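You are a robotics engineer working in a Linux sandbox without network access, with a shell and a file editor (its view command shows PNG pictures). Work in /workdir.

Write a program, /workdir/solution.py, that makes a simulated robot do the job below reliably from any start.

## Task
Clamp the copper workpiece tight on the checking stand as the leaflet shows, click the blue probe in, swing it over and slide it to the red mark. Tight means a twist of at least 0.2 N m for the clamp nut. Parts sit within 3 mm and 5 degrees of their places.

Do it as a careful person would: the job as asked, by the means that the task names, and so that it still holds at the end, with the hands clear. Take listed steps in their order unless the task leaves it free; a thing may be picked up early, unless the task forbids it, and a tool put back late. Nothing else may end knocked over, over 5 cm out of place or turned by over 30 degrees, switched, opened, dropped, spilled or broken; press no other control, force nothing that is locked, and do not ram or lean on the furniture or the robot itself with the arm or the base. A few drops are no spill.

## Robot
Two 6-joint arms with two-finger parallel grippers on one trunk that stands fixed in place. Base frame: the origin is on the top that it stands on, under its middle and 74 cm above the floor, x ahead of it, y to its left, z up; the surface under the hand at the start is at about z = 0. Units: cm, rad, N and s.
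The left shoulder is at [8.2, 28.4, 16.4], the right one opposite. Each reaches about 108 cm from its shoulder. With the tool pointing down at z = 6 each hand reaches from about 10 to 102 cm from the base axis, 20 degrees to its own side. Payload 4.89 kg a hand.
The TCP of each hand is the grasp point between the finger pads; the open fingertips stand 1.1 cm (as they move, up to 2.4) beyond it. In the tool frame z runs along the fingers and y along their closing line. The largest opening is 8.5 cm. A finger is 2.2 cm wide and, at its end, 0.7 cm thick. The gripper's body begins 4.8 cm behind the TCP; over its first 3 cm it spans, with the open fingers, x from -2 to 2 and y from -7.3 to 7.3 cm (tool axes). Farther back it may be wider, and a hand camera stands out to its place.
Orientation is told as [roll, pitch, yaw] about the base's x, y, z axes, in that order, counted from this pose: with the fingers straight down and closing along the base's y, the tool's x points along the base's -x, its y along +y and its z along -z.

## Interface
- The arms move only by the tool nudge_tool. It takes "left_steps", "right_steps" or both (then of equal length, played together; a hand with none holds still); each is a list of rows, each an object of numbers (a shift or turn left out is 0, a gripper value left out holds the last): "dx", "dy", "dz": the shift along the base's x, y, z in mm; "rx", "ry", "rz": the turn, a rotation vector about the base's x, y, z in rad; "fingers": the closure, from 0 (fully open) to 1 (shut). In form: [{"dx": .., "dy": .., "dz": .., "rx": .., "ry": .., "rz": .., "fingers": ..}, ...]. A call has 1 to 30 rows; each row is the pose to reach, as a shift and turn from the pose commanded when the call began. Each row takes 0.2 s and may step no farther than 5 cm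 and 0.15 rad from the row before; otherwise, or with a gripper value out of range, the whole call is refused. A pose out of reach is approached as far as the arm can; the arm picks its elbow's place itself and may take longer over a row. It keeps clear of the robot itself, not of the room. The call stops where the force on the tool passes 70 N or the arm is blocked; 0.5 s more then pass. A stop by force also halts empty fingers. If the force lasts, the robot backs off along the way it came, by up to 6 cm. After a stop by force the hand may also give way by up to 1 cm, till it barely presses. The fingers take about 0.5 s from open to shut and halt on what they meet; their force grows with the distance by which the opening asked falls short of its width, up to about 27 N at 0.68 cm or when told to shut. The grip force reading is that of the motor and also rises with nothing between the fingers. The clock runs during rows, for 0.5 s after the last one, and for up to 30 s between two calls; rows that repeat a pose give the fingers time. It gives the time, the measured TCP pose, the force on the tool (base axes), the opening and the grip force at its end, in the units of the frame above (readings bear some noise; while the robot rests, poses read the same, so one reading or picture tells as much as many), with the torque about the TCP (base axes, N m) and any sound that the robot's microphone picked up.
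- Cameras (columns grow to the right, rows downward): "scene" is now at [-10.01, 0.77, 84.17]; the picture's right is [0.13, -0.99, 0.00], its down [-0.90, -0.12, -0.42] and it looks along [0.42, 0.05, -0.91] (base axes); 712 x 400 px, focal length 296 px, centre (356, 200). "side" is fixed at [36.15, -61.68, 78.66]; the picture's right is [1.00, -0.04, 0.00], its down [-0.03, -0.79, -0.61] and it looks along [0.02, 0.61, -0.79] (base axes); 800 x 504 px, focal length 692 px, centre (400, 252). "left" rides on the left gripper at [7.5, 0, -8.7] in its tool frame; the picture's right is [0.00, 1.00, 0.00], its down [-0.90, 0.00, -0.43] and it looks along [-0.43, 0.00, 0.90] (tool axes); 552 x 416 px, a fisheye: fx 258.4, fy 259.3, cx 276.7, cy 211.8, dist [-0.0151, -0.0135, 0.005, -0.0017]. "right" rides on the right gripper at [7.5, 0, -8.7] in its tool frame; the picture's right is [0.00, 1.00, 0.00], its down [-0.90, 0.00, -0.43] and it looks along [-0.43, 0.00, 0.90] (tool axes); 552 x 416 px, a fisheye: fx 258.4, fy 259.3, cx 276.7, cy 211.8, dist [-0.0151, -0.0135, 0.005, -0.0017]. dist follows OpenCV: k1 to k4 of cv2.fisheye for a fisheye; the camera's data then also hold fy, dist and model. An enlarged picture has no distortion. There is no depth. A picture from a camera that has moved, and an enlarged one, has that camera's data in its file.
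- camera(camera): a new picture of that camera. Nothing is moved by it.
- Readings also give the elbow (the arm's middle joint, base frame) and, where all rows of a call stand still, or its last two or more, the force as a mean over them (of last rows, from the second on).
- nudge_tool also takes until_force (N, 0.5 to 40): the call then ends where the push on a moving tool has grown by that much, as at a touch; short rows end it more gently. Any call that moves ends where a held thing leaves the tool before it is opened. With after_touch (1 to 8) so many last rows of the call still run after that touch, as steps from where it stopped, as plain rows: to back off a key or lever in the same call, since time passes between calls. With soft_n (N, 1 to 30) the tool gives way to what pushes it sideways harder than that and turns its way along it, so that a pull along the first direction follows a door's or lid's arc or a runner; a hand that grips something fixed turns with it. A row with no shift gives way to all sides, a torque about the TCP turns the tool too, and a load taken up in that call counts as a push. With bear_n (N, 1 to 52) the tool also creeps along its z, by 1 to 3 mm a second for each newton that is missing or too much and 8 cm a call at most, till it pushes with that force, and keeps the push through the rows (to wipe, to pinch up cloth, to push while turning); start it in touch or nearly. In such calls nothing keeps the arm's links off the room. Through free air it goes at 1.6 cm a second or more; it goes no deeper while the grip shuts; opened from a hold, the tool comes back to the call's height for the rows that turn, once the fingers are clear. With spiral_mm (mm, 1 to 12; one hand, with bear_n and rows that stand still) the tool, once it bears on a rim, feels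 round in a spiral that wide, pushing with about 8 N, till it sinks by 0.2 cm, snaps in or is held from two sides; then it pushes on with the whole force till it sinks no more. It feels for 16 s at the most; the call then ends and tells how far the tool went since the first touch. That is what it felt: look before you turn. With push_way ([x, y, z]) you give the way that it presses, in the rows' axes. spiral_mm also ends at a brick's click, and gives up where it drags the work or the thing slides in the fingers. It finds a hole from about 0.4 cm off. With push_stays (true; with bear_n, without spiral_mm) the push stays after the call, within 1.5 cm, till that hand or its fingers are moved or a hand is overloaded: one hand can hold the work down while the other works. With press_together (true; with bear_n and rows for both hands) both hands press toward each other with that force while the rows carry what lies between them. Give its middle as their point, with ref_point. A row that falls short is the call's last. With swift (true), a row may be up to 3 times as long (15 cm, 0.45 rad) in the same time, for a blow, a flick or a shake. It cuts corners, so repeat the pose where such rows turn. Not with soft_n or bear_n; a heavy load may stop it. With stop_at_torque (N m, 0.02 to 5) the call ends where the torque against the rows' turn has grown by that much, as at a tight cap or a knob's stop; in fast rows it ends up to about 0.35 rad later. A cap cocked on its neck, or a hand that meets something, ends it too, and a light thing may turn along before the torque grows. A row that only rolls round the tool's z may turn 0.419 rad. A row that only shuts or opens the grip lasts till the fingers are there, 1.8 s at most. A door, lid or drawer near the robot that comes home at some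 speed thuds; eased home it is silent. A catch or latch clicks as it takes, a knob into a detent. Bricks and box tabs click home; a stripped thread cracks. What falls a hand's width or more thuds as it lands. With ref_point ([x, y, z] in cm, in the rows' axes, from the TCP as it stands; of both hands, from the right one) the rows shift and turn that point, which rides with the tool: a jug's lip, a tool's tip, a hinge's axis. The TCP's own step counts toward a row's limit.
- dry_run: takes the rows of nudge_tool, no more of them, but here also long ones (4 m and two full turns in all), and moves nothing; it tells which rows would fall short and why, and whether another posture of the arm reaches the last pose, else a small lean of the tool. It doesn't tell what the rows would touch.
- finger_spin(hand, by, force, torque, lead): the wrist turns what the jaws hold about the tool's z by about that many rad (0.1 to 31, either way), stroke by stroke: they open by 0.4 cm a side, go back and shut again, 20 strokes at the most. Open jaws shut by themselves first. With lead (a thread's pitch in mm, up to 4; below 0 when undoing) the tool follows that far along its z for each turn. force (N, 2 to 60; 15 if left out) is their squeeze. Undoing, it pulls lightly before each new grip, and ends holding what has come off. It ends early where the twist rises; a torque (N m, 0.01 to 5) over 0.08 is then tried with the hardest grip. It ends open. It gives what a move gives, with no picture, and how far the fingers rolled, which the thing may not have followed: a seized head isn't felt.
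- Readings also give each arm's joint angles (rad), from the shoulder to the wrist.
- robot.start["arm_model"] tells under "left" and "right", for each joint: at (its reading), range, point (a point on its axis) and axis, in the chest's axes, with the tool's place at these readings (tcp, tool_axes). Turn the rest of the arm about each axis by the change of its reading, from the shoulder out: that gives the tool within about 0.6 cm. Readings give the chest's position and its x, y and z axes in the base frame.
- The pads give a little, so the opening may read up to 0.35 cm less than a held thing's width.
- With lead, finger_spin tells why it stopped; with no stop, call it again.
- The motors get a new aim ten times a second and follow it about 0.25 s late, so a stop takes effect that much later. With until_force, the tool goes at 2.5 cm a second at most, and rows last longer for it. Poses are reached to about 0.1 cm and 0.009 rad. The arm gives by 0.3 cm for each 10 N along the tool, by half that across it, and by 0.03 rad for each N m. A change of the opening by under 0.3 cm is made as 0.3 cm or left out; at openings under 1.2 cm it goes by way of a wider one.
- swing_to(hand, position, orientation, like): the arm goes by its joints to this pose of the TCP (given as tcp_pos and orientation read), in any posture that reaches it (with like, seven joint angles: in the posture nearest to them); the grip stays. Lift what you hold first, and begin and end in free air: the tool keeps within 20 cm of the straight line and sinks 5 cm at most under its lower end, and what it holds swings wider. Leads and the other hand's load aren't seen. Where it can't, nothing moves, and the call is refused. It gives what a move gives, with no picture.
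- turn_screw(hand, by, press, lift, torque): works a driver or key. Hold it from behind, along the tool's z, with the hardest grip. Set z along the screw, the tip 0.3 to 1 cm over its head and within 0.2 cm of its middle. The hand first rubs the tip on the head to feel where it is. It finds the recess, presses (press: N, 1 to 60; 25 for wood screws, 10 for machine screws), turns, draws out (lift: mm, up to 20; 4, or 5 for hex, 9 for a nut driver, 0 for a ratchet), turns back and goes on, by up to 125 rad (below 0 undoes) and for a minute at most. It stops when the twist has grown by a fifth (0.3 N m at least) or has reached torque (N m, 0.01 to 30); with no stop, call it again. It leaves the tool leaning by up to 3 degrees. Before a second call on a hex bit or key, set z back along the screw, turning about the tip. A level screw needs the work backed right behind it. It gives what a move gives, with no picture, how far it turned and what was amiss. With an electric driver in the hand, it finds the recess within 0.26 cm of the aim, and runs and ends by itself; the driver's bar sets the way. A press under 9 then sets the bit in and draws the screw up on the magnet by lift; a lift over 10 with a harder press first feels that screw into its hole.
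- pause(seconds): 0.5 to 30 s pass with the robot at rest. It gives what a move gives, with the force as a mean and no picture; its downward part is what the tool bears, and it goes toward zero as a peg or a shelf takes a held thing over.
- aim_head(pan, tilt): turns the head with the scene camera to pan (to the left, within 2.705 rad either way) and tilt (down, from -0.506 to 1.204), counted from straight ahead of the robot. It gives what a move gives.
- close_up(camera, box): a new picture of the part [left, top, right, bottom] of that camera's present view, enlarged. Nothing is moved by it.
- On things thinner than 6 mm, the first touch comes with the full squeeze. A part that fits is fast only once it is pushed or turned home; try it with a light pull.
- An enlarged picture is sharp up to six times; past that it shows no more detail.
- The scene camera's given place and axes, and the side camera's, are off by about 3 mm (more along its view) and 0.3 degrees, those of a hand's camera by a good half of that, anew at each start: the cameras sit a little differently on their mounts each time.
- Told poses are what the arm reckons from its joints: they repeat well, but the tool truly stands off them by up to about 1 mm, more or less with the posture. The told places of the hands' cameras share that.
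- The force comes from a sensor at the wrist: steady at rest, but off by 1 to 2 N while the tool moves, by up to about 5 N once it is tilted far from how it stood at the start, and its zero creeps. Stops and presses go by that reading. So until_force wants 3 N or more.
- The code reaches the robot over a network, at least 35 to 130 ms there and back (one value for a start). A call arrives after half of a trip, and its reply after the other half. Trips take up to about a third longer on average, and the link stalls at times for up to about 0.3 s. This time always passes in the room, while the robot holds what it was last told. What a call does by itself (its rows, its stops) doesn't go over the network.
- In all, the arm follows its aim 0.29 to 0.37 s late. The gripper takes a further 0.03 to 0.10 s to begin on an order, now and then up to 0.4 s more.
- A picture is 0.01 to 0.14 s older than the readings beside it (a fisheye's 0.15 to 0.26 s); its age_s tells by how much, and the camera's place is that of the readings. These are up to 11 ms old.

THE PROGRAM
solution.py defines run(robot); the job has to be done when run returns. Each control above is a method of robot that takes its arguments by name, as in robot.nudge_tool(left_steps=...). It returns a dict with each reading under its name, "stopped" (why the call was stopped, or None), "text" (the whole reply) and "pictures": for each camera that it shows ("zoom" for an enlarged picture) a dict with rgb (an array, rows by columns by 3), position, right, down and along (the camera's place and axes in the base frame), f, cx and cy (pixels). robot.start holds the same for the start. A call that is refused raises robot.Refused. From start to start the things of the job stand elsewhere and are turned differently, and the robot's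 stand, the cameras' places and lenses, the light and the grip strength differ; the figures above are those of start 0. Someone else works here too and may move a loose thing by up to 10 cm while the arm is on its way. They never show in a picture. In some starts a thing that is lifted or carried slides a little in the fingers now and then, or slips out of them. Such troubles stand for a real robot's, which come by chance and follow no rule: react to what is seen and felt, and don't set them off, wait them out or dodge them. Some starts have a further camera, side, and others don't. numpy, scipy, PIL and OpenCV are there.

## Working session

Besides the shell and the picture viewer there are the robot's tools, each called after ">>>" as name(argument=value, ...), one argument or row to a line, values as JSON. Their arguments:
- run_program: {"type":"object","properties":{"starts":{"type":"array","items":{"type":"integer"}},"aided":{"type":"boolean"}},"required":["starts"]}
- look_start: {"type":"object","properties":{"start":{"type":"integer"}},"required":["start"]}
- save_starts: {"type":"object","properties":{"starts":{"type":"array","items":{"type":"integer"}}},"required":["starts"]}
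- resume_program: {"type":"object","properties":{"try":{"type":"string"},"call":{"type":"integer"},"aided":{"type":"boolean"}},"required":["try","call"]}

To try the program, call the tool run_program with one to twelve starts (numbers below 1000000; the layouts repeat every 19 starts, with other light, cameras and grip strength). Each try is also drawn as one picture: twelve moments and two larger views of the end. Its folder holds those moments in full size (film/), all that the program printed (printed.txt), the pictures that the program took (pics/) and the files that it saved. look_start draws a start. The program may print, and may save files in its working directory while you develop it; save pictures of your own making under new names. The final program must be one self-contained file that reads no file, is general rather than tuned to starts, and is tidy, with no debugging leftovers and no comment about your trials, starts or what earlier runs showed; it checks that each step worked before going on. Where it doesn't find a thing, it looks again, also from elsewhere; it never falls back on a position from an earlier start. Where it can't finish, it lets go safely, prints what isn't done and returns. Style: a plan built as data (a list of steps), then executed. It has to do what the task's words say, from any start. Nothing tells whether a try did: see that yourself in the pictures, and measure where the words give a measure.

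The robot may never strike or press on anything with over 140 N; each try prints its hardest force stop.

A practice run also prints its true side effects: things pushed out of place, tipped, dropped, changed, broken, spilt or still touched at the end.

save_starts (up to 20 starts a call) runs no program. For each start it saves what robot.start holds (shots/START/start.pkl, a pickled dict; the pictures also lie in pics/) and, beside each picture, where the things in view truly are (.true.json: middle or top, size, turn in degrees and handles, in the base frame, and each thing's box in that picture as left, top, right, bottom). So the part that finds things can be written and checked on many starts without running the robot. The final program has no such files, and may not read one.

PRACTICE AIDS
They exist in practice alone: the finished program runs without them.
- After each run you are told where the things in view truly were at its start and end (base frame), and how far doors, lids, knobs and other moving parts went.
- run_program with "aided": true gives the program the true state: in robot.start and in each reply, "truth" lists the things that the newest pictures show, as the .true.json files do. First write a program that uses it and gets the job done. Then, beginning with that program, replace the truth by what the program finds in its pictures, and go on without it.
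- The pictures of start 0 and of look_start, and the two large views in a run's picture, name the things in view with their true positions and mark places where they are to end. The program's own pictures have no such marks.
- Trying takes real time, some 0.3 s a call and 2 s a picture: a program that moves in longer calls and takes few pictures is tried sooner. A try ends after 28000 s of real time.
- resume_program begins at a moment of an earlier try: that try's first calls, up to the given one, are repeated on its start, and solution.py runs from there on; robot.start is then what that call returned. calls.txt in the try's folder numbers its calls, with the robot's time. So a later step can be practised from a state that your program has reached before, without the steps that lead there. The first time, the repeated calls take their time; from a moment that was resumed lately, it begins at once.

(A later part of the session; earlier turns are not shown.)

```bash
cd /workdir; cat src/30_things.py src/40_search.py src/45_bench.py
```

```text
# -------------------------------------------------------------- the things
# Shapes in cm, each in its own axes. Loose parts have their middle at zero.

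SIDE, BEVEL, DOWN, FOOT = (1, 0), (1, 1), (0, -1), (1, -1.5)
LAPS = around(2 * np.pi, 2 * np.pi)
ANY_YAW = around(4.0, 0.2)
LEANS = (0, -0.2, 0.2, -0.35, 0.35, -0.55, 0.55, 0.8, 1.0, 1.15)
SLANTS = (1.0, 0.8, -0.55, -0.4)


def lies(pitch):
    return abs(np.sin(pitch)) > 0.5


@dataclass(eq=False)
class Part:
    name: str
    outline: Outline
    colour: str
    half: tuple     # half its length, width and height
    rests: tuple    # (height of its middle, pitch) in which it can rest
    tips: float     # the fingertips' level on it, from its middle
    match: float    # the least score of its outline that is believed
    grain: float = 0.08
    two_ended: bool = False
    perch: float = 0.0  # the height of its middle on its wooden block, if it has one
    play: tuple = (0.8, 0.05)   # how far off the fingers' middle and how askew it may be held
    detail: Outline = None      # what shows of it in the fingers, if that is more
    profile: Outline = None     # what shows of it when it lies, if that is more

    def outline_at(self, pitch):
        return self.profile if self.profile and lies(pitch) else self.outline

    def has_heading(self, pose):
        return not self.outline.turned or lies(pose[4])

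    def is_sure(self, score):
        return score > self.match + 0.15

    def spans(self, pose, grips):
        """The part's width between the fingers at each grip: across it, or from end to end."""
        by_ends = self.has_heading(pose) & (abs(np.sin(grips[..., 3] - pose[3])) > 0.7)
        return 2 * np.where(by_ends, self.half[2], self.half[1])

    def grips(self, pose, floor):
        """The poses of a hand that grip the part, if that rests so on this floor.

        A part that is not upright is taken at a slant, so that the hand can tip it
        a quarter turn and set it down again; or else straight from above.
        Close to something, a short one may be taken by its ends, a long one off its middle.
        """
        turns = [0, np.pi] if self.has_heading(pose) else [0]
        if pose[4]:
            one_way = self.has_heading(pose) and not self.two_ended
            aside = max(self.tips + 0.25, 1.7 - self.half[2]) if lies(pose[4]) else 0.4
            ways = [(turn, lean, aside * np.sign(lean)) for turn in turns for lean in (0, *SLANTS)
                    if not (one_way and lean * np.cos(turn) < 0)]
            level = max(pose[2] - 1.2, floor + 0.1)
            if lies(pose[4]) and max(self.half) < 3:
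                ways += [(turn + QUARTER + askew, 0, aside) for turn in turns
                         for askew in around(0.4, 0.2) for aside in around(0.9, 0.3)]
            elif lies(pose[4]) and self.outline.turned:
                ways += [(turn, 0, share * aside * np.cos(turn)) for turn in turns for share in (0.4, 0.8)]
                level += 0.3
        else:
            ways = [(turn, 0, aside) for turn in turns for aside in (0, -0.7, 0.7)]
            ways += [(turn, lean, 0) for turn in turns for lean in LEANS[1:] if self.half[2] < 3]
            level = max(pose[2] + self.tips, floor + 0.1)
        yaws = pose[3] + LAPS if self.has_heading(pose) else ANY_YAW
        grips = np.array([(pose[0] + aside * np.cos(yaw + turn), pose[1] + aside * np.sin(yaw + turn),
                           level + 1.1 * (np.cos(lean) + abs(np.sin(lean))), yaw + turn, lean)
                          for turn, lean, aside in ways for yaw in yaws])
        if pose[4]:
            grips[grips[:, 4] == 0, 2] += max(pose[2] - floor - 3, 0)
        reaches = finger_reach(self.spans(pose, grips)) - 1.1
        return shifted(grips, reaches[:, None] * axes_of(grips)[..., 2])

    def solids(self, pose):
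        length, width, height = self.half
        if self.outline.turned:
            return [post(pose, (0, 0), width, -height, height)]
        return [block(pose, (-length, length), (-width, width), (-height, 0.4)),
                post(pose, BOSS, 1.4, 0, height)]


BOSS = (2.2, 0)
PIN = Part("pin", Outline(
    ring(0.38, 1.5, facing=BEVEL), ring(0.5, 1.33, facing=BEVEL), flanks(0.5, -1.3, 1.3),
    shading(0.5, -1.3, 1.3), ring(0.5, -1.35, facing=SIDE, count=24), ring(0.38, -1.5, facing=FOOT),
    turned=True),
    "steel", (0.5, 0.5, 1.5), ((1.5, 0), (0.5, QUARTER)), tips=0.35, match=0.42, two_ended=True)
PAST_PIN = [Outline(flanks(0.5, *span, 6), shading(0.5, *span, 4), turned=True)
            for span in ((2.5, 4.5), (-4.5, -2.5))]
BOSS_RINGS = Outline(ring(1.39, 0.8, BOSS), ring(0.52, 0.8, BOSS))
WORKPIECE_FACE = Outline(rectangle(-5.68, 5.68, -2.19, 2.19, 0.4), ring(0.64, 0.4, (4.8, 0)),
                         ring(0.64, 0.4, (-4.8, 0)), ring(0.57, 0.4, (-1.6, 0)))
WORKPIECE = Part(
    "workpiece",
    Outline(WORKPIECE_FACE.samples, BOSS_RINGS.samples, WORKPIECE_FACE.mirrored(-0.2).samples, glance=0.2),
    "copper", (5.7, 2.2, 0.8), ((0.8, 0), (5.7, QUARTER), (0.75, 3.2)), tips=-0.5, match=0.42, grain=0.16)
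WASHER = Part("washer", Outline(
    ring(1.28, 0.15, count=32), ring(0.46, 0.15), ring(1.3, -0.15, facing=SIDE), turned=True),
    "steel", (1.3, 1.3, 0.2), ((0.2, 0),), tips=-0.22, match=0.6, perch=2.1,
    detail=Outline(ring(1.255, 0.2, count=32), ring(0.5, 0.2), ring(1.3, -0.15, facing=SIDE), turned=True))
NUT = Part("nut", Outline(
    ring(1.27, 0.75, count=24), ring(1.27, 0.75, facing=SIDE), ring(0.46, 0.75), flanks(1.28, -0.3, 0.7, 3),
    ring(1.27, -0.28, facing=SIDE, count=24), ring(1.27, -0.28, facing=DOWN),
    ring(0.8, -0.75, facing=FOOT, count=24), ring(0.46, -0.75, facing=DOWN), turned=True),
    "black", (1.3, 1.3, 0.75), ((0.75, 0), (1.3, QUARTER), (0.75, np.pi)),
    tips=-0.45, match=0.45, play=(0.15, 0.05))
PROBE = Part("probe", Outline(
    ring(0.62, 5.8), ring(1.15, 5.15, facing=BEVEL, count=24), flanks(1.15, -0.7, 4.65),
    ring(1.15, -0.8, facing=SIDE, count=24), turned=True),
    "blue", (1.15, 1.15, 6.0), ((1.15, QUARTER),), tips=2.9, match=0.55, perch=6.6, play=(6.0, QUARTER),
    detail=Outline(
        ring(0.43, 6.05), ring(0.62, 5.53, facing=SIDE), ring(0.99, 5.53), flanks(1.15, -0.4, 4.65),
        *(ring(1.15, z, facing=SIDE, count=24) for z in (5.24, -0.55)),
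        *(ring(1.15, z, facing=(1, -0.3)) for z in (0.68, 1.18, 1.68)),
        flanks(0.6, -4.4, -2.6, 4), ring(0.6, -4.5, facing=SIDE, count=32), turned=True),
    profile=Outline(
        ring(0.43, 6.05, count=8), flanks(1.15, -0.4, 5.1, 14), flanks(0.6, -4.4, -1.6, 9),
        flanks(0.34, -5.9, -5.1, 3), *(ring(1.17, z, facing=SIDE) for z in (5.24, 1.68, 1.18, 0.68, -0.55)),
        turned=True))

# The stand's zero is on the table, under the middle of its blue plate.
PLATE_TOP = 2.0
HOLES = ((-8.25, -5.3), (-8.25, 4.3))
STUD = (-8.25, 1.1)
THREAD_LEAD = 1.25  # mm
PIVOT = (1.77, -4.92)
BOLTS = ((-3.48, -7.51), (-3.48, 7.23), (3.58, 7.23))
STAND = Outline(
    rectangle(-11.7, -4.77, -8.5, 8.46, PLATE_TOP, 0.8, 10),
    rectangle(-4.77, 4.75, -8.5, 8.46, PLATE_TOP, 0.8, 10)[10:],
    *(ring(0.54, 1.92, hole) for hole in HOLES),
    *(ring(0.57, 2.22, bolt, count=12) for bolt in BOLTS),
    ring(1.1, 9.7, PIVOT), ring(0.34, 4.3, STUD, count=12))


def stand_solids(pose):
    return [block(pose, (-11.2, 4.25), (-8, 8), (0, PLATE_TOP), 0.5),
            post(pose, PIVOT, 2.0, 0, 9.7), post(pose, STUD, 0.45, 0, 4.3),
            *(post(pose, bolt, 0.6, 0, 2.25) for bolt in BOLTS)]


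# The swing arm's zero is under the pivot; swung home it has the stand's yaw.
# The slide's zero is the arm's, shifted outward by its travel.
KNOB = (-13.5, 0)
KNOB_TOP = 11.2
SOCKET = (-7.2, 2.2)
SOCKET_TOP = 8.8
SCALE_TOP = 8.0
SWING_ARM = Outline(
    ring(1.1, 9.7), ring(0.7, KNOB_TOP, KNOB), line((-5.2, -2.44, SCALE_TOP), (-14, -2.44, SCALE_TOP)),
    *(line((-2, y, 8.45), (-12.5, y, 8.45), count=12) for y in (-0.79, 0.79)))
SLIDE = Outline(ring(0.63, SOCKET_TOP, SOCKET), ring(1.19, SOCKET_TOP, SOCKET, count=24),
                rectangle(-8.45, -5.95, -1.1, 1.1, SOCKET_TOP, 0.2, 4)[:12])


def swing_solids(arm, slide):
    return [block(arm, (-14.3, 0), (-2.5, 0.8), (7, 8.45)), post(arm, KNOB, 0.7, 8, KNOB_TOP),
            block(slide, (-8.45, -5.95), (-1.2, 1.2), (6.8, SOCKET_TOP)),
            post(slide, SOCKET, 1.2, 6.8, SOCKET_TOP)]


def holder_solid(pose):
    """The probe's wooden holder, which is set square with the stand."""
    return block(pose, (-1.95, 1.95), (-2.6, 2.6), (0, 4.5))


# The leaflet's zero is the middle of its foot; it leans back from there.
LEAFLET_LEAN = 0.495
LEAFLET = Outline(
    line((0, -21, 0), (0, 21, 0), count=40),
    *(line((0, y, 0), (8.6, y, 15.9), count=16) for y in (-21, 21)))


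def leaflet_solid(pose):
    return block(pose_of(pose[:3], pose[3], LEAFLET_LEAN), (-0.2, 12), (-21, 21), (-1, 30.5), 0.4)


# ------------------------------------------------------------------ search

AREA = np.array([[3.0, -38.0], [68.0, 44.0]])   # the table's part that is searched
OVERVIEW = AREA + [[-1, -7], [12, 7]]


def level_grid(area, z, step):
    xs, ys = (np.arange(low, high, step) for low, high in area.T)
    return np.stack(np.broadcast_arrays(xs[:, None], ys[None], z), -1)


def area_round(point, reach):
    return point[:2] + np.array([[-reach], [reach]])


def seeds(view, colour, area, z, step, radius):
    """Places at the level z around which the picture mostly has that colour."""
    places = level_grid(area, z, step)
    share = view.sample(view.colours[colour], view.project(places))
    share = cv2.blur(share, (max(1, int(2 * radius / step)),) * 2)
    return places[share > 0.6]


def among_edges(view, places, reach, grain):
    """Those of the places around which the picture has many edges."""
    scale = view.pixels_per_cm(places.mean(0))
    density = cv2.blur(np.linalg.norm(view.edges(grain * scale), axis=2), (int(2 * reach * scale) | 1,) * 2)
    return places[view.sample(density, view.project(places)) > 0.31]


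def best_apart(poses, scores, apart, count):
    """The best (score, pose) pairs, none nearer to a better one than that."""
    found = []
    while len(poses) and len(found) < count:
        best = scores.argmax()
        found.append((scores[best], poses[best]))
        keep = np.linalg.norm(poses[:, :2] - poses[best, :2], axis=1) > apart
        poses, scores = poses[keep], scores[keep]
    return found


def best_of(found):
    return max(found, key=lambda pair: pair[0], default=(0.0, None))


def polished(view, outline, pose, spread, grain):
    """The pose fitted ever more finely, with its score."""
    pose = fit(lambda p: [(view, outline, p)], pose, spread, (grain, 0.7 * grain, 0.5 * grain))
    return view.score(outline, pose, 0.5 * grain)[0], pose


def find_fixture(view, outline, places, yaws, grain):
    """The best (score, pose) of a big thing standing on the table."""
    poses = with_yaws(places.reshape(-1, 3) * [1, 1, 0], yaws)
    rough = best_apart(poses, view.score(outline, poses, grain), 1.0, 5) if len(poses) else []
    return best_of(polished(view, outline, pose, [1, 1, 0, 0.1, 0], grain) for _, pose in rough)


def misgiving(view, part, pose, solids, black):
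    """What speaks against a match: a less usual rest, or signs of something else.

    The nut's underside has faint edges and the probe's profile many, so a match counts for more.
    """
    def blackness(radius):
        return view.sample(black, view.project(pose[:3] + ring(radius, 0)[:, 0])).mean()

    doubt = lies(pose[4]) * (-0.1 if part is PROBE else 0.09)
    if part is NUT:
        doubt += 0.3 * blackness(2.7) + 0.4 * max(0.6 - blackness(0.8), 0)
        doubt -= 0.13 * (axes_of(pose)[:, 2] @ (view.eye - pose[:3]) < 0)
    if part is WORKPIECE and pose[4]:
        boss = (view.score(BOSS_RINGS.mirrored(-0.2), pose, grain)[0] for grain in (0.08, 0.16))
        doubt = 0.12 + 0.5 * max(0, *boss)
    if part is PIN:
        core = view.project(point_on(pose, np.outer((0, 1.5), UP)))
        doubt += 0.3 * blackness(1.9) + 0.3 * (1 - view.sample(view.colours["steel"], core).min())
        doubt += 0.15 * sum(max(view.score(edges, pose, 0.08)[0], 0) for edges in PAST_PIN)
        doubt += np.clip(0.8 - min(solid.distance(pose[:3]) for solid in solids), 0, 0.3)
        doubt += 0.17 * (pose[2] > PLATE_TOP + 1)
    return doubt


def find_part(view, part, floor, z, pitch, area, solids):
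    """Likely (score, pose) pairs of a part over a floor, with its middle at the level z.

    Places at which the picture shows one of the solids are passed over.
    """
    def sheen(poses):
        return 0.35 * view.gleam(poses) if part is PIN and pitch else np.zeros(len(poses))

    def best(poses, blur, count):
        return best_apart(poses, view.score(outline, poses, blur) + sheen(poses), 0.8, count)

    outline, grain, step = part.outline_at(pitch), part.grain, 3 * part.grain
    places = seeds(view, part.colour, area, z, step, 0.8 * (min(part.half) if lies(pitch) else part.half[1]))
    places = places[floor.is_under(places)]
    if len(places) and part.colour in ("steel", "black"):
        places = among_edges(view, places, 1.3 * part.half[1], grain)
    ends = places[:, None] + np.outer((-0.9, 1.0), UP) * part.half[1 if lies(pitch) else 2]
    uncovered = view.uncovered(solids)
    places = places[view.sample(uncovered, view.project(ends)).any(1)]
    if not len(places):
        return []
    turn, yaws, flips = 0, [0.0], [0.0]
    if part.has_heading(pose_of(places[0], 0, pitch)):
        turn, flips = 1.3 * step / max(part.half), [0, np.pi][:2 - part.two_ended]
        yaws = around(len(flips) * QUARTER, turn)
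    blur, count = (1.3 * grain, 40) if part is PIN else (1.8 * grain, 20)
    nearby = around(5 * grain, grain)
    found = [best(grid(pose, x=nearby, y=nearby, yaw=flip + np.unique([-turn / 2, 0, turn / 2])), grain, 1)[0]
             for _, pose in best(with_yaws(places, yaws, pitch), blur, count) for flip in flips]
    black = view.colours["black"] * uncovered
    found.sort(key=lambda pair: misgiving(view, part, pair[1], solids, black) - pair[0])
    fitted = [polished(view, outline, pose, [0.15, 0.15, 0, turn / 3, 0], grain) for _, pose in found[:6]]
    return [(score + sheen(pose[None])[0] - misgiving(view, part, pose, solids, black), pose)
            for score, pose in fitted]


def find_propped(view, part, pose):
    """If a part near that pose plainly leans on something, the pose in which it would lie level."""
    starts = grid(pose, z=[0.4], yaw=[0] if part.has_heading(pose) else [0, QUARTER], pitch=[-0.4, 0.4])
    outline, spread = part.outline_at(pose[4]), [0.4, 0.4, 0.4, 0.2, 0.2]
    score, seen = best_of(polished(view, outline, start, spread, 0.15) for start in starts)
    return pose_of((*seen[:2], pose[2]), seen[3], pose[4]) if part.is_sure(score - 0.1) else None


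def find_slide(view, arm):
    """The (score, frame) of the slide on the arm, while its socket is empty."""
    frames = np.array([moved(arm, (-travel, 0, 0)) for travel in np.arange(-0.3, 4.6, 0.1)])
    frame = frames[view.score(SLIDE, frames, 0.1).argmax()]
    return polished(view, SLIDE, frame, [0.05, 0.05, 0, 0, 0], 0.08)


def place_on_scale(view, arm, colour):
    """How far out along the arm's scale a colour shows, or None."""
    pixels = np.argwhere(view.colours[colour])[:, ::-1]
    along, across, _ = ((view.on_level(pixels, SCALE_TOP) - arm[:3]) @ axes_of(arm)).T
    places = -along[(along > -13) & (along < -5) & (across > -2.3) & (across < -1.0)]
    return np.median(places) if len(places) > 10 else None


def find_wood(view):
    """The level rectangles, as (pose, half sizes), that wooden blocks stand on."""
    step, wood = 0.2, view.colours["wood"]
    seen = [view.sample(wood, view.project(level_grid(AREA, z, step))) > 0.5 for z in (0, 1)]
    blobs = cv2.findContours((seen[0] & seen[1]).astype(np.uint8), cv2.RETR_EXTERNAL,
                             cv2.CHAIN_APPROX_SIMPLE)[0]
    boxes = [cv2.minAreaRect(blob[..., ::-1].copy()) for blob in blobs]
    return [(pose_of((*(AREA[0] + step * np.array(middle)), 0), np.radians(angle)),
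             step * (np.array(size) + 1) / 2)
            for middle, size, angle in boxes if min(size) * step > 2.2]


# --------------------------------------------------------------- the bench

ORIGIN = pose_of((0, 0, 0))
TABLE = block(ORIGIN, (-30, 150), (-150, 150), (-5, 0))
TRUNK = [post(ORIGIN, (0, 0), 5.6, 0, 7), block(ORIGIN, (-13, 7.5), (-2.9, 2.9), (7, 9.6)),
         block(ORIGIN, (-13, 1.5), (-2.5, 2.5), (7, 30)),
         *(post(ORIGIN, (6, y), 12.5, 0, 5) for y in (-42, 42))]


def count_near(notes, part, places, reach):
    """How many of these (part, pose) notes on a part lie within reach of each place."""
    return sum(np.linalg.norm(places[..., :3] - pose[:3], axis=-1) < reach
               for other, pose in notes if other is part)


class Bench:
    """What is known of the things on the table."""

    def __init__(self):
        self.stand = self.leaflet = None
        self.swing = self.travel = 0.0
        self.wood, self.holder = [], []
        self.fitted = []    # (part, pose) of what has been put in place
        self.loose = {}     # for each part still needed, its likely (score, pose) pairs
        self.wanted = [WORKPIECE, PROBE, NUT, WASHER, PIN, PIN]
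        self.lost_at = None     # where the part in hand was last known to be
        self.doubted = []   # (part, pose) where a closer look showed nothing
        self.blind = []     # places from which that look was taken
        self.missed = []    # (part, pose) where the fingers shut on nothing
        self.blocked = []   # grips on the way to which the fingers met something
        self.left_at = []   # (part, pose) of what has been set down

    def arm_frame(self, swing=None):
        pivot = moved(self.stand, (*PIVOT, 0))
        return pose_of(pivot[:3], pivot[3] + (self.swing if swing is None else swing))

    def slide_frame(self):
        return moved(self.arm_frame(), (-self.travel, 0, 0))

    def fixtures(self):
        return [*TRUNK, *stand_solids(self.stand), leaflet_solid(self.leaflet),
                *swing_solids(self.arm_frame(), self.slide_frame())]

    def bounds(self):
        """The table, the things at its ends, and the wall behind the leaflet."""
        ends = self.stand[1] + np.array([[-150, -35], [55, 150]])
        return [TABLE, *(block(ORIGIN, (20, 150), ys, (0, 6)) for ys in ends),
                block(ORIGIN, (self.leaflet[0] + 19, 150), (-150, 150), (0, 150))]

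    def flat_wood(self):
        """The wooden blocks other than the probe's holder."""
        return [wood for wood in self.wood if not any(wood.is_under(tall.pose[:3]) for tall in self.holder)]

    def parts(self, but_kind=None):
        """The (part, pose) of everything fitted, and of the likeliest loose parts."""
        return self.fitted + [(part, pose) for part, found in self.loose.items() if part is not but_kind
                              for score, pose in found[:self.wanted.count(part)] if score > part.match]

    def solids(self, but=None):
        """Everything that a hand has to keep clear of, but the part at that pose."""
        kept = [solid for part, pose in self.parts() for solid in part.solids(pose)
                if but is None or np.linalg.norm(pose[:3] - but[:3]) > 0.95]
        return self.bounds() + self.fixtures() + self.flat_wood() + self.holder + kept

    def find_fixtures(self, view):
        """Look for the stand and the leaflet; tells whether both show."""
        plate = seeds(view, "slate", AREA, PLATE_TOP, 0.6, 3.5)
        score, stand = find_fixture(view, STAND, plate, around(np.pi, 0.07), 0.35)
        if score < 0.5:
            return False
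        behind = level_grid(stand[:2] + np.array([[-2, -25], [26, 25]]), 0, 0.7)
        score, self.leaflet = find_fixture(view, LEAFLET, behind, around(0.35, 0.035), 0.5)
        self.stand = pose_of(stand[:3], wrapped(stand[3]))
        return score > 0.6

    def find_swing_arm(self, view):
        """The (score, frame) of the swing arm."""
        frames = np.array([self.arm_frame(angle) for angle in np.arange(-0.1, 1.6, 0.01)])
        frame = frames[view.score(SWING_ARM, frames, 0.15).argmax()]
        return polished(view, SWING_ARM, frame, [0.1, 0.1, 0, 0.03, 0], 0.12)

    def rank(self, part, found):
        """Keep those of these places of a part that are worth a closer look, the best first."""
        scores = np.array([score - 0.3 * count_near(self.doubted, part, pose, 1.2) for score, pose in found])
        ranked = best_apart(np.array([pose for _, pose in found]), scores, 1.5, 5)
        self.loose[part] = [(score, pose) for score, pose in ranked if score > part.match - 0.14]

    def floors(self, part):
        """The level tops on which a part may come to lie."""
        slabs = [other.solids(pose)[0] for other, pose in self.parts(part) if other is WORKPIECE]
        return [TABLE, stand_solids(self.stand)[0], *self.flat_wood(), *slabs]

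    def floor_under(self, part, pose):
        return max(floor.top() for floor in self.floors(part)
                   if floor is TABLE or floor.is_under(pose[:3]) and floor.top() < pose[2])

    def stances(self, part, floors):
        """The ways (floor, height of its middle, pitch) in which a part may rest, likeliest first."""
        perches = [(wood, part.perch, 0) for wood in self.wood if part.perch]
        return [perches] + [[(floor, floor.top() + z, pitch) for floor in floors] for z, pitch in part.rests]

    def search(self, part, views, stances, area=AREA):
        """Likely (score, pose) pairs of a part that rests in one of these ways."""
        solids = self.fixtures() + self.wood
        solids += [solid for other, pose in self.parts(part) for solid in other.solids(pose)]
        return [pair for view in views for floor, z, pitch in stances
                for pair in find_part(view, part, floor, z, pitch, area,
                                      [solid for solid in solids if solid.top() > floor.top() + 0.1])]

    def search_all(self, part, view, area):
        """Likely (score, pose) pairs of a part, however it rests."""
        return self.search(part, [view], sum(self.stances(part, self.floors(part)), []), area)

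    def find_loose(self, overview, tiles):
        """Look for everything that is not in place yet."""
        self.loose = {}
        self.wood = [Solid(pose, (*half, 1.6)) for pose, half in find_wood(overview)]
        for part in dict.fromkeys(self.wanted):
            found = []
            for stances in self.stances(part, [TABLE]):
                found += self.search(part, [overview] if part is WORKPIECE else tiles, stances)
                self.rank(part, found)
                if sum(part.is_sure(score) for score, _ in self.loose[part]) >= self.wanted.count(part):
                    break
        for part, pose in self.parts():
            if part is PROBE and not pose[4] and part in self.wanted:
                self.holder = [holder_solid(pose_of((*pose[:2], 0), self.stand[3]))]
            for wood in self.wood:
                if part is WASHER and wood.is_under(pose[:3]):
                    wood.half = (*wood.half[:2], 1.1)

    def replace(self, part, old, new):
        """Note that a loose part is no longer at one pose, or is now at another."""
        kept = [(score, pose) for score, pose in self.loose.get(part, [])
                if old is None or np.linalg.norm(pose[:2] - old[:2]) > 1.5]
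        self.loose[part] = kept if new is None else [(1.0, new)] + kept

    def note_fitted(self, part, pose):
        self.fitted.append((part, pose))
        self.wanted.remove(part)

    def place_of(self, part):
        return next(pose for other, pose in self.fitted if other is part)

    def set_swing(self, swing, travel):
        """Note the arm's angle and the slide's travel; a fitted probe rides along."""
        self.swing, self.travel = swing, travel
        for part, pose in self.fitted:
            if part is PROBE:
                pose[:2] = point_on(self.slide_frame(), (*SOCKET, 0))[:2]

    def follow_socket(self, place):
        """Note the arm's angle and the slide's travel that bring the socket to this place."""
        x, y, _ = (place[:3] - self.arm_frame(0)[:3]) @ axes_of(self.stand)
        out = np.sqrt(x ** 2 + y ** 2 - SOCKET[1] ** 2)
        self.set_swing(wrapped(np.arctan2(y, x) - np.arctan2(SOCKET[1], -out)), out + SOCKET[0])

    def doubt(self, part, pose):
        self.doubted.append((part, pose))
        self.replace(part, pose, None)
```

```bash
cd /workdir; cat src/60_worker.py
```

```text
# ------------------------------------------- getting about, looking, handling

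LOOKOUT = (48, 26, 44)      # the left hand's place while the head looks at the table
ASIDE = (45, 50, 38)        # its place while the right hand works
HUB = (28, 0, 0)            # over this point either hand can turn freely
STANDOFF = 7.0
OPENINGS = ((1.4, 0.3), (0.8, 0.15), (0.45, 0.0))   # opening beyond a part's width, room wanted outside


class Worker:
    """The two hands at the bench, and their skills."""

    def __init__(self, robot):
        self.robot = robot
        self.sounds = []
        self.hands = [Hand(robot, name, self.sounds) for name in ("left", "right")]
        self.bench = Bench()
        self.head_mount = np.zeros(6)
        self.surveyed = False   # whether the bench's loose parts are up to date

    # -- getting about

    def routes(self, hand, goal):
        """Paths to the goal, as low as they can be: straight, then by the hub."""
        solids = self.bench.solids()

        def room(*path):
            return gaps(hand.balls(subdivided(path, 1.5, 0.1), hand.width, True), solids).min()

        def leg(start, end, lowest):
            for z in np.arange(lowest, max(lowest + 1, 45), 1.5):
                ends = [at_height(start, z), at_height(end, z)]
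                if room(*ends) > 1.4:
                    return ends
            return ends

        start = hand.pose
        hub_in, hub_out = (pose_of(HUB, *pose[3:]) for pose in (start, goal))
        yield [*leg(start, goal, max(start[2], goal[2])), goal]
        for lowest in (goal[2], 28):
            yield [*leg(start, hub_in, start[2]), *leg(hub_in, hub_out, max(lowest, goal[2])),
                   *leg(hub_out, goal, goal[2]), goal]

    def travel(self, hand, goal, *then):
        """Go to the goal, if it and the poses after it can be reached; tells whether."""
        for path in self.routes(hand, goal):
            if hand.can_follow([*path, *then]):
                start, hand.way_out = hand.pose, UP
                arrived = hand.follow(path)
                if hand.stopped:
                    raise Trouble(f"the {hand.name} hand was stopped on its way: {hand.stopped}")
                hand.way_back = [*path[::-1], start] if arrived else []
                return arrived
        return False

    def park(self, hand, place):
        goal = pose_of(np.multiply(place, (1, hand.side, 1)))
        if np.linalg.norm(hand.pose - goal) < 1 or self.travel(hand, goal):
            return
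        if not (hand.way_back and hand.follow(hand.way_back) and self.travel(hand, goal)):
            raise Trouble(f"the {hand.name} arm cannot get out of the way")

    def hands_for(self, point):
        """The nearer hand, then the other one, each with the bench to itself."""
        for hand, idle in (self.hands, self.hands[::-1])[::1 if point[1] > -3 else -1]:
            self.park(idle, ASIDE)
            yield hand

    def approach(self, hand, targets, starts, costs, width, solids, margin=0.2):
        """Go to the start of the best way in to a target that is clear and in reach.

        Returns that target's index, or None.
        """
        stages = [shifted(targets, share * (starts - targets)[:, :3] + 0.25 * UP)
                  for share in (0, 0.15, 0.3, 0.5, 0.75, 1)]
        room = np.min([gaps(hand.balls(stage, width), solids) for stage in stages], 0)
        twist = abs(targets[:, 3] - hand.heading(targets))
        costs = (costs + (np.maximum(1.5 - room, 0) ** 2).sum(1) + 0.1 * twist ** 2
                 + 0.2 * np.minimum(abs(targets[:, 3] - hand.pose[3]), 0.5))
        costs[(room.min(1) < margin) | (twist > 2.9)] = np.inf
        wrists = backed(targets, 24)[:, :3]
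        for _ in range(40):
            index = costs.argmin()
            start, target = starts[index], targets[index]
            if np.isinf(costs[index]):
                break
            near = np.linalg.norm(hand.pose - start) < 1.0 and hand.can_follow([start, target])
            if near:
                hand.settle(start)
            if near or hand.may_reach(target) and self.travel(hand, start, target):
                if not near: log("approach", hand.name, target, "room", room[index].min(), "cost", costs[index], "try", _)  #DEV
                hand.way_out = unit(start[:3] - target[:3] + 0.01 * UP)
                return index
            alike = np.linalg.norm(wrists - wrists[index], axis=1) < 3
            costs += np.where(abs(targets[:, 3] - target[3]) < 0.3, np.inf, 3.0) ** alike - 1
        log("no approach", hand.name, targets[0], "tries", _, "room", room.min(1).max())  #DEV
        return None

    def withdraw(self, hand, distance=STANDOFF):
        """Draw the hand back the way it came."""
        start = hand.pose
        hand.follow([shifted(start, distance * hand.way_out)], 2.0)
        if np.linalg.norm(hand.pose[:3] - start[:3]) < distance / 2:
            raise Trouble(f"the {hand.name} hand was stopped drawing back: {hand.stopped}")

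    # -- looking

    def head_views(self, *areas):
        """With the arms out of sight, an enlarged picture of each area from the head."""
        for hand in sorted(self.hands, key=lambda hand: hand.pose[2]):
            self.park(hand, LOOKOUT)
        return head_views(self.robot, self.head_mount, areas)

    def survey(self):
        xs, ys = np.linspace(*AREA[:, 0], 4), np.linspace(*AREA[:, 1], 3)
        tiles = [np.array([[xs[i] - 2, ys[j] - 2], [xs[i + 1] + 3, ys[j + 1] + 2]])
                 for i in range(3) for j in range(2)]
        overview, *views = self.head_views(OVERVIEW, *tiles)
        self.bench.find_loose(overview, views)
        self.surveyed = True
        log("survey", *(f"{p.name} {[(round(float(s), 2), q.round(1).tolist()) for s, q in f]}" for p, f in self.bench.loose.items()))  #DEV

    def look_round(self, part, spot):
        """Look for a part with a hand's camera, from above a spot on the table."""
        poses = np.vstack([with_yaws((spot + 22 * UP)[None], around(2.4, 0.4), lean) for lean in (0, 0.3)])
        poses = shifted(poses, -0.7 * (axes_of(poses) @ Hand.CAMERA) * [1, 1, 0])
        bench = self.bench
        for hand in self.hands_for(spot):
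            hand.open_to(OPEN)
            if self.approach(hand, poses, poses, 3 * poses[:, 4], OPEN, bench.solids()) is not None:
                view = hand.look(spot, 14)
                found = bench.search_all(part, view, area_round(spot, 13))
                bench.rank(part, [pair for pair in found if pair[0] > part.match - 0.07] + bench.loose[part])
                log("look round", spot, [(round(float(s), 2), q.round(1).tolist()) for s, q in bench.loose[part]])  #DEV
                note("round", view, part=part.name, hand=hand.pose, spot=spot)  #DEV
                return

    def locate(self, part):
        """The best (score, pose) of a loose part, looked for all over the table if need be."""
        bench = self.bench
        if not self.surveyed:
            self.survey()
        start, bench.lost_at = bench.lost_at, None
        if start is None:
            start = bench.stand[:3]
        else:
            self.look_round(part, start)
        spots = start + grid(ORIGIN, x=around(64, 16), y=around(80, 16))[:, :3]
        spots = spots[((spots[:, :2] > AREA[0] - (0, 8)) & (spots[:, :2] < AREA[1])).all(1)]
        for solid in (*TRUNK, leaflet_solid(bench.leaflet)):
            spots = spots[solid.distance(spots + 2 * UP) > -1.5]
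        for spot in spots[np.argsort(np.linalg.norm(spots - start, axis=1))]:
            if not bench.loose[part]:
                self.look_round(part, spot)
        if not bench.loose[part]:
            self.surveyed, bench.doubted = False, []
            raise OutOfReach(f"the {part.name} is nowhere to be seen")
        return bench.loose[part][0]

    def lose_track(self, pose):
        """Note that a part is somewhere near this pose, and others may have moved."""
        self.bench.lost_at, self.surveyed = pose[:3] * [1, 1, 0], False

    def examine(self, hand, part, pose):
        """A part's exact pose from close by, or None if it is not about there."""
        view = hand.look(pose[:3], max(part.half) + 3)
        found = self.bench.search_all(part, view, area_round(pose, 3))
        score, seen = best_of((score + 0.12 * max(1 - np.linalg.norm((seen - pose)[:3]), 0) - 0.06
                               - 0.12 * count_near(self.bench.missed, part, seen, 0.5), seen)
                              for score, seen in found)
        if seen is not None:
            spread = [0.2, 0.2, 0, 0.05 * part.has_heading(seen), 0]
            seen = polished(view, part.outline_at(seen[4]), seen, spread, 0.06)[1]
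        log("examine", part.name, score, seen, None if seen is None else seen - pose, truth(part))  #DEV
        note("examine", view, part=part.name, hand=hand.pose, pose=seen)  #DEV
        if score > part.match:
            return seen
        return None if seen is None or part is PIN else find_propped(view, part, seen)

    # -- handling

    def reach_over(self, part, pose):
        """Bring a hand in line with its grip on a part; returns the hand and that grip, or None."""
        grips = part.grips(pose, self.bench.floor_under(part, pose))
        starts, leans = backed(grips, STANDOFF), abs(grips[:, 4])
        solids = self.bench.solids(but=pose)
        eyes = starts[:, :3] + axes_of(starts) @ Hand.CAMERA
        off_centre = np.linalg.norm(grips[:, :2] - pose[:2], axis=1) > 0.01
        costs = 24 * np.maximum(0.5 - leans, 0) if pose[4] else 8 * off_centre + 6 * leans
        costs += 2.0 * (gaps(sight_lines(eyes, pose[:3]), solids).min(1) < 0.5)
        costs += 3.0 * abs(np.sin(2 * (grips[:, 3] - pose[3]))) * part.has_heading(pose)
        costs += 3.0 * sum(np.linalg.norm(eyes - eye, axis=1) < 4 for eye in self.bench.blind)
        blocked = [other for other in self.bench.blocked if np.linalg.norm(other[:2] - pose[:2]) < 3]
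        for other in blocked:
            costs += 6.0 * ((np.linalg.norm(grips[:, :3] - other[:3], axis=1) < 1.5)
                            & (abs(wrapped(grips[:, 3] - other[3], np.pi)) < 0.5))
        spans = part.spans(pose, grips)
        for span in dict.fromkeys(spans):
            fitting = np.where(spans == span, costs, np.inf)
            for hand in self.hands_for(pose):
                for spare, margin in OPENINGS[min(len(blocked) // 2, 2):]:
                    if abs(hand.width - span - spare) > 0.15:
                        hand.open_to(span + spare)
                    index = self.approach(hand, grips, starts, fitting, span + spare, solids, margin)
                    if index is not None:
                        return hand, grips[index]
        return None

    def drag_clear(self, pose):
        """Take the workpiece by an end or by its boss, and draw it into the open; tells whether."""
        def by_ends(place):
            tips = [(x, 0, finger_reach(4.4) - 0.6) for x in (-4.4, 4.4)]
            return with_yaws(point_on(place, tips), wrapped(place[3] - pose[3]) + pose[3] + around(7, np.pi))

        def by_boss(place):
            return with_yaws(point_on(place, [(*BOSS, finger_reach(2.8) + 0.48)]), ANY_YAW)

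        def room(shift):
            body = Hold(WORKPIECE, shifted(pose, shift), 0).balls()[:, None]
            return np.minimum(gaps(body, solids[1:]).min(1), 3).sum()

        solids = self.bench.solids(but=pose)
        way = max(ring(3.5, 0)[:, 0], key=lambda way: sum(room(share * way) for share in (0.3, 0.6, 1)))
        for grips_at, width in ((by_ends, 5.8), (by_boss, 3.8)):
            grips = grips_at(pose)
            for hand in self.hands_for(pose):
                hand.open_to(width)
                index = self.approach(hand, grips, backed(grips, STANDOFF), 0, width, solids)
                seen = None if index is None else self.examine(hand, WORKPIECE, pose)
                if seen is not None and np.linalg.norm(grips_at(seen)[index] - grips[index]) < 1.0:
                    hand.settle(backed(grips_at(seen)[index], STANDOFF))
                    if hand.feel(grips_at(seen)[index]) < 0.3:
                        hand.shut()
                        hand.feel(shifted(hand.pose, way), 15)
                    log("dragged", way, hand.pose - grips[index], hand.width, hand.force)  #DEV
                    self.let_go(hand)
                    self.lose_track(pose)
                    return True
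        return False

    def line_up(self, part):
        """Get a hand over a part, as seen from close by; returns the hand, its grip and the part's pose."""
        for _ in range(10):
            score, pose = self.locate(part)
            hand, grip = self.reach_over(part, pose) or (None, None)
            if not hand and part is WORKPIECE and not pose[4] and self.drag_clear(pose):
                continue
            seen = hand and self.examine(hand, part, pose)
            if seen is None:
                self.bench.doubt(part, pose)
                if hand and part.is_sure(score):
                    self.bench.blind.append(point_on(hand.pose, Hand.CAMERA))
                    self.lose_track(pose)
                continue
            self.bench.replace(part, pose, seen)
            grips = part.grips(seen, self.bench.floor_under(part, seen))
            weights, expected = np.array([1, 1, 1, 3, 3]), shifted(grip, seen[:3] - pose[:3])
            alike = grips[np.linalg.norm((grips - expected) * weights, axis=1).argmin()]
            if seen[4] == pose[4] and np.linalg.norm((alike - grip) * weights) < 0.4:
                return hand, alike, seen
        raise OutOfReach(f"no hand gets at the {part.name}")

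    def pick_up(self, part):
        """Find a part, grip it and lift it; returns the hand."""
        hand, grip, pose = self.line_up(part)
        hand.settle(backed(grip, STANDOFF))
        if hand.feel(grip) > min(0.3, part.half[2]):
            self.bench.blocked.append(grip)
            self.lose_track(pose)
            self.withdraw(hand)
            raise Trouble(f"the fingers met something on their way to the {part.name}")
        hand.shut()
        log("gripped", hand.pose, hand.pose - grip, hand.width, hand.force, _G)  #DEV
        if not hand.spans(part.spans(pose, grip)):
            self.bench.missed += [(part, pose)] * int(hand.is_empty())
            self.lose_track(pose)
            self.let_go(hand)
            raise Trouble(f"the fingers did not get round the {part.name}")
        hand.hold = Hold.between(hand.pose, part, pose)
        self.bench.replace(part, pose, None)
        lifted = shifted(hand.pose, UP)
        hand.follow([lifted, backed(lifted, 5 if part is PROBE else 2.5)], 1.0)
        self.measure_hold(hand)
        hand.check_grip()
        return hand

    def measure_hold(self, hand):
        """See how the part sits in the fingers now."""
        hold = hand.hold
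        view = hand.look(carried(hand.pose, hold.local)[:3], max(hold.part.half) + 1.5)
        note("hold", view, part=hold.part.name, hand=hand.pose, local=hold.local, width=hand.width)  #DEV
        if hand.spans(2 * hold.part.half[1]):
            hold.local = hold.seen_in(view, hand.pose)

    def carry_over(self, hand, seat, height, solids):
        """Carry the held part to this height over its seat, allowing for how it has slid.

        Returns the hand's pose for the part in the seat, or None.
        """
        for _ in range(3):
            targets = hand.hold.hand_poses(seat)
            index = self.approach(hand, targets, shifted(targets, height * UP), 0, hand.width + 1.2, solids)
            if index is None:
                break
            self.measure_hold(hand)
            home = hand.hold.hand_pose(seat, targets[index, 3])
            if np.linalg.norm((home - targets[index]) * [1, 1, 1, 5, 5]) < 0.5:
                return home
        return None

    def let_go(self, hand):
        """Open the fingers a little, unless they are shut on nothing, and draw the hand back."""
        if not hand.is_empty():
            hand.open_to(min(hand.width + 1.2, OPEN))
        hand.hold = None
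        self.withdraw(hand)

    def lower(self, hand, home, entry, push):
        """Lower the held part till it bears, feeling for the way in if it catches.

        Tells whether it got home.
        """
        seat, width = carried(home, hand.hold.local), hand.width

        def excess():
            return carried(hand.pose, hand.hold.local)[2] - seat[2]

        hand.settle(shifted(home, (entry + 0.8) * UP))
        hand.wait()
        free_force = hand.force
        hand.feel(shifted(home, -0.5 * UP), 4.0, 0.15)
        log("touch", hand.pose - home, hand.force - free_force, bool(hand.stopped))  #DEV
        if not hand.spans(width):
            self.lose_track(seat)
            self.let_go(hand)
            raise Trouble("the part has slipped out of the fingers")
        hand.bear_down(push, home[2] + 0.2)
        if entry and excess() > 0.5:
            self.measure_hold(hand)
        for _ in range(2):
            if entry and excess() > 0.5:
                hand.press(push, spiral_mm=4)
                log("spiral", hand.pose - home, hand.force - free_force, hand.stopped)  #DEV
                hand.bear_down(push, home[2] + 0.2)
        log("press", hand.pose - home, hand.force - free_force, bool(hand.stopped))  #DEV
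        hand.ease(free_force)
        return abs(excess()) < 0.5

    def resting_places(self, hand):
        """Where the held part may be left, as (pose, entry): upright if it can be, at worst as it is."""
        part, bench = hand.hold.part, self.bench
        if part is PROBE:
            yield from ((at_height(holder.pose, part.perch), 4.0) for holder in bench.holder)
        spots = level_grid(np.array([[18, -20], [44, 22]]), 1.0, 2.0).reshape(-1, 3)
        room = np.min([solid.distance(spots + z * UP) for solid in bench.solids()[1:] for z in (0, 7)], 0)
        costs = (0.03 * np.linalg.norm(spots - hand.pose[:3], axis=1)
                 + 0.1 * np.maximum(abs(spots[:, 1]) - 10, 0) - np.minimum(room, part.half[0] + 8)
                 + 3.0 * count_near(bench.left_at, part, spots, 9))
        yaw = bench.stand[3] + np.copysign(QUARTER, np.sin(hand.pose[3] + hand.hold.local[3]))
        lowest = min(hand.hold.balls()[:, 2].min(), -finger_reach(hand.width))
        for z, pitch in (*part.rests, (hand.hold.local[2] - lowest, hand.hold.local[4])):
            for _, spot in best_apart(spots, -costs, 4, 8):
                place = pose_of((*spot[:2], z), yaw, pitch)
                yield place, 0
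                if part.has_heading(place):
                    yield place + [0, 0, 0, np.pi, 0], 0

    def set_down(self, hand):
        """Leave the held part where it is safe and can be picked up again."""
        part = hand.hold.part
        for place, entry in self.resting_places(hand):
            home = self.carry_over(hand, shifted(place, 0.3 * UP), entry + 2.5, self.bench.solids(but=place))
            if home is not None and (self.lower(hand, shifted(home, -0.3 * UP), entry, 3) or not entry):
                pose = carried(hand.pose, hand.hold.local)
                log("set down", pose, hand.force)  #DEV
                self.bench.left_at.append((part, pose))
                self.bench.replace(part, None, pose_of((*pose[:2], place[2]), pose[3], place[4]))
                if not entry and (place[2], place[4]) not in part.rests:
                    self.lose_track(pose)
                self.let_go(hand)
                return
        raise Trouble(f"there is no free spot for the {part.name}")
```

View /workdir/runs/074_start635/film.png

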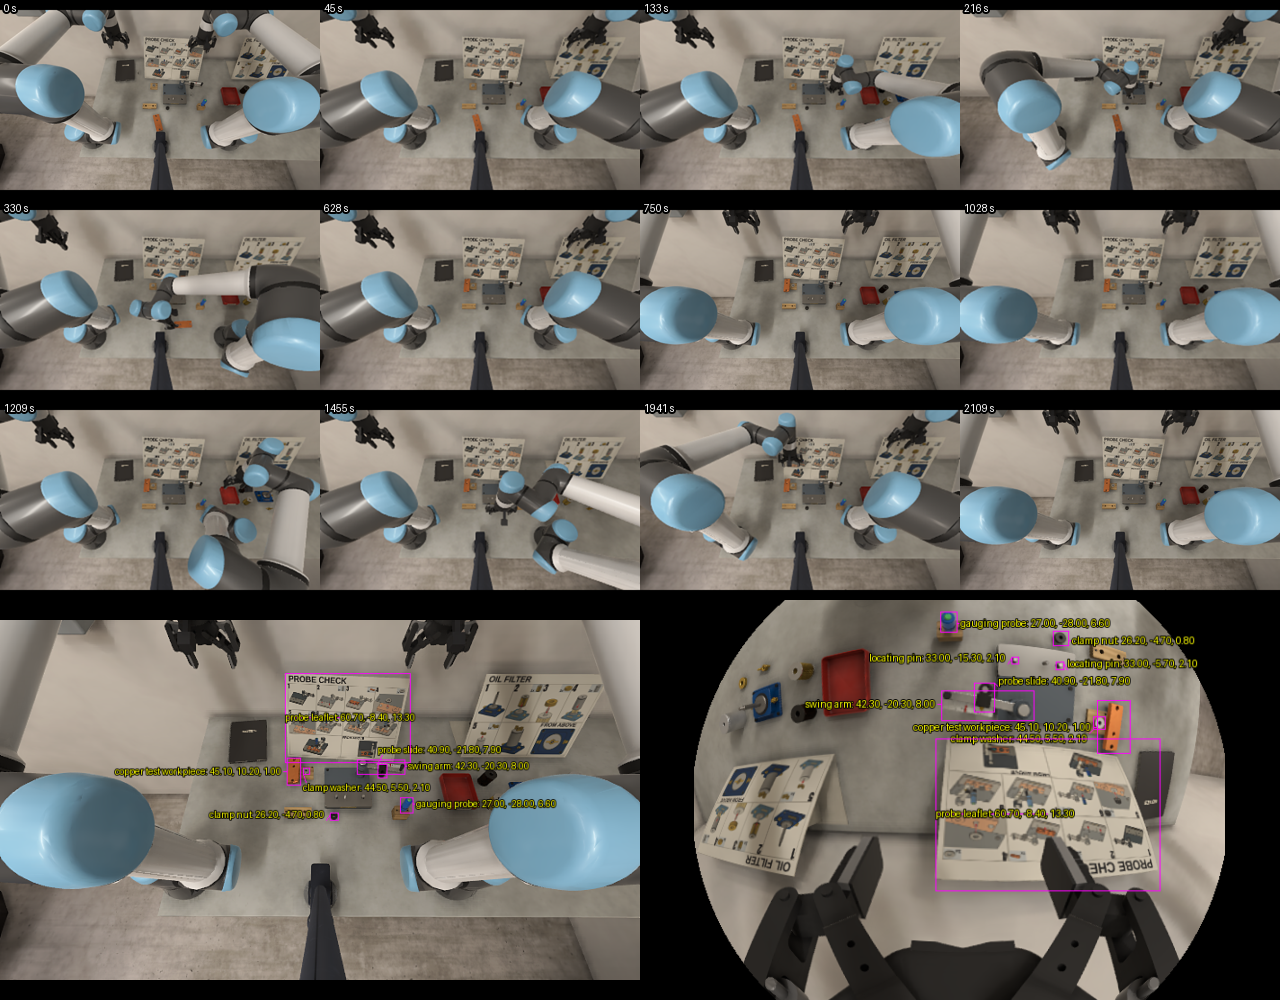

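```bash
cd /workdir; cat runs/074_start635/calls.txt | awk 'NR>=1 && NR<=520' | grep -v dry_run | cut -c1-110 | sed -n 100,260p; cat tmp/t_615.py
```

```text
122 205.9 s close_up
123 211.6 s nudge_tool
124 212.5 s nudge_tool
125 213.5 s nudge_tool
126 214.4 s nudge_tool
127 215.6 s pause
128 218.5 s nudge_tool
129 220.8 s nudge_tool
130 221.8 s nudge_tool
131 222.8 s nudge_tool
132 223.7 s nudge_tool
133 224.9 s nudge_tool
134 226.4 s nudge_tool
135 227.6 s pause
136 227.7 s close_up
137 229.2 s nudge_tool
140 233.9 s nudge_tool
141 235.1 s pause
142 235.2 s close_up
143 243.6 s nudge_tool
144 244.5 s nudge_tool
145 245.5 s nudge_tool
146 246.4 s nudge_tool
147 251.2 s nudge_tool
148 252.8 s nudge_tool
149 254.5 s nudge_tool
150 255.7 s pause
151 257.6 s nudge_tool
152 258.8 s pause
153 258.9 s close_up
156 268.5 s nudge_tool
157 269.7 s nudge_tool
158 270.8 s pause
159 271.0 s close_up
162 278.6 s nudge_tool
163 279.7 s pause
164 281.3 s nudge_tool
165 282.4 s pause
167 287.3 s nudge_tool
168 288.7 s nudge_tool
170 292.0 s nudge_tool
171 293.1 s aim_head
172 294.2 s pause
173 294.4 s camera
174 294.6 s close_up
175 294.7 s close_up
176 294.9 s close_up
177 295.0 s close_up
178 295.2 s close_up
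179 295.3 s close_up
180 295.5 s close_up
182 309.6 s nudge_tool
183 311.4 s nudge_tool
186 315.7 s nudge_tool
187 316.9 s pause
188 317.0 s close_up
189 325.2 s nudge_tool
192 330.3 s nudge_tool
193 331.2 s nudge_tool
194 332.4 s pause
195 332.5 s close_up
196 340.8 s nudge_tool
197 341.7 s nudge_tool
198 342.7 s nudge_tool
199 343.7 s nudge_tool
200 348.4 s nudge_tool
201 350.0 s nudge_tool
202 351.7 s nudge_tool
203 352.9 s pause
204 354.8 s nudge_tool
205 356.0 s pause
206 356.1 s close_up
210 366.0 s nudge_tool
211 370.7 s nudge_tool
212 373.5 s nudge_tool
213 374.7 s pause
214 374.9 s close_up
215 381.3 s nudge_tool
216 382.2 s nudge_tool
217 383.2 s nudge_tool
218 384.1 s nudge_tool
219 385.3 s pause
220 387.5 s nudge_tool
221 389.9 s nudge_tool
222 390.8 s nudge_tool
223 392.0 s nudge_tool
224 393.6 s nudge_tool
225 395.1 s nudge_tool
232 400.9 s nudge_tool
233 403.6 s nudge_tool
234 404.8 s pause
235 404.9 s close_up
236 411.7 s nudge_tool
237 416.4 s nudge_tool
238 418.0 s nudge_tool
239 419.8 s nudge_tool
240 420.9 s pause
241 422.9 s nudge_tool
242 424.1 s pause
243 424.3 s close_up
246 433.7 s nudge_tool
247 434.9 s pause
248 436.0 s pause
249 437.5 s nudge_tool
251 442.4 s nudge_tool
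252 443.6 s nudge_tool
254 446.9 s nudge_tool
255 448.0 s aim_head
256 449.2 s pause
257 449.3 s camera
258 449.5 s close_up
259 449.6 s close_up
260 449.8 s close_up
261 449.9 s close_up
262 450.1 s close_up
263 450.3 s close_up
264 450.4 s close_up
266 466.4 s nudge_tool
267 468.0 s nudge_tool
270 471.6 s nudge_tool
271 472.7 s pause
272 472.8 s close_up
273 480.4 s nudge_tool
274 481.7 s nudge_tool
275 483.3 s nudge_tool
277 487.6 s nudge_tool
278 489.0 s nudge_tool
279 490.2 s nudge_tool
280 491.2 s nudge_tool
281 492.4 s nudge_tool
282 493.6 s nudge_tool
283 494.6 s nudge_tool
284 495.8 s nudge_tool
285 497.0 s nudge_tool
286 498.0 s nudge_tool
287 499.2 s nudge_tool
290 503.9 s nudge_tool
291 505.0 s pause
292 505.2 s close_up
293 506.3 s nudge_tool
296 509.0 s nudge_tool
297 510.1 s pause
298 510.3 s close_up
299 511.4 s nudge_tool
302 514.5 s nudge_tool
303 515.6 s pause
304 515.7 s close_up
306 520.4 s nudge_tool
307 521.6 s nudge_tool
310 526.7 s nudge_tool
311 527.8 s pause
312 528.0 s close_up
313 535.5 s nudge_tool
314 536.6 s nudge_tool
315 538.3 s nudge_tool
317 543.0 s nudge_tool
318 544.2 s nudge_tool
319 545.3 s nudge_tool
320 547.0 s nudge_tool
321 548.5 s nudge_tool
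324 553.0 s nudge_tool
import sys,json,numpy as np,cv2
sys.path.insert(0,'/workdir')
from solution import *
np.set_printoptions(precision=2,suppress=True)
def load(p):
    d=json.load(open(p+'.json')); d={k:(np.array(v) if isinstance(v,list) else v) for k,v in d.items()}
    d['rgb']=cv2.imread(p+'.png')[...,::-1]; return View(d)
ims=[]
for n in ('204','212','245','277','283','320'):
    v=load(f'runs/068_start615/pics/{n}_zoom')
    f=find_part(v,WORKPIECE,TABLE,0.8,0,area_round(np.array([16.5,-8.5]),3),[])
    print(n,[(round(float(s),2),p) for s,p in f[:2]], v.rgb[300:330,270:290].mean((0,1)))
    ims.append(cv2.resize(np.hstack([v.rgb[...,::-1].astype(np.uint8),np.dstack([v.colours['copper']*255]*3).astype(np.uint8)]),(500,250)))
cv2.imwrite('tmp/m.png',np.vstack([np.hstack(ims[:3]),np.hstack(ims[3:])]))
```

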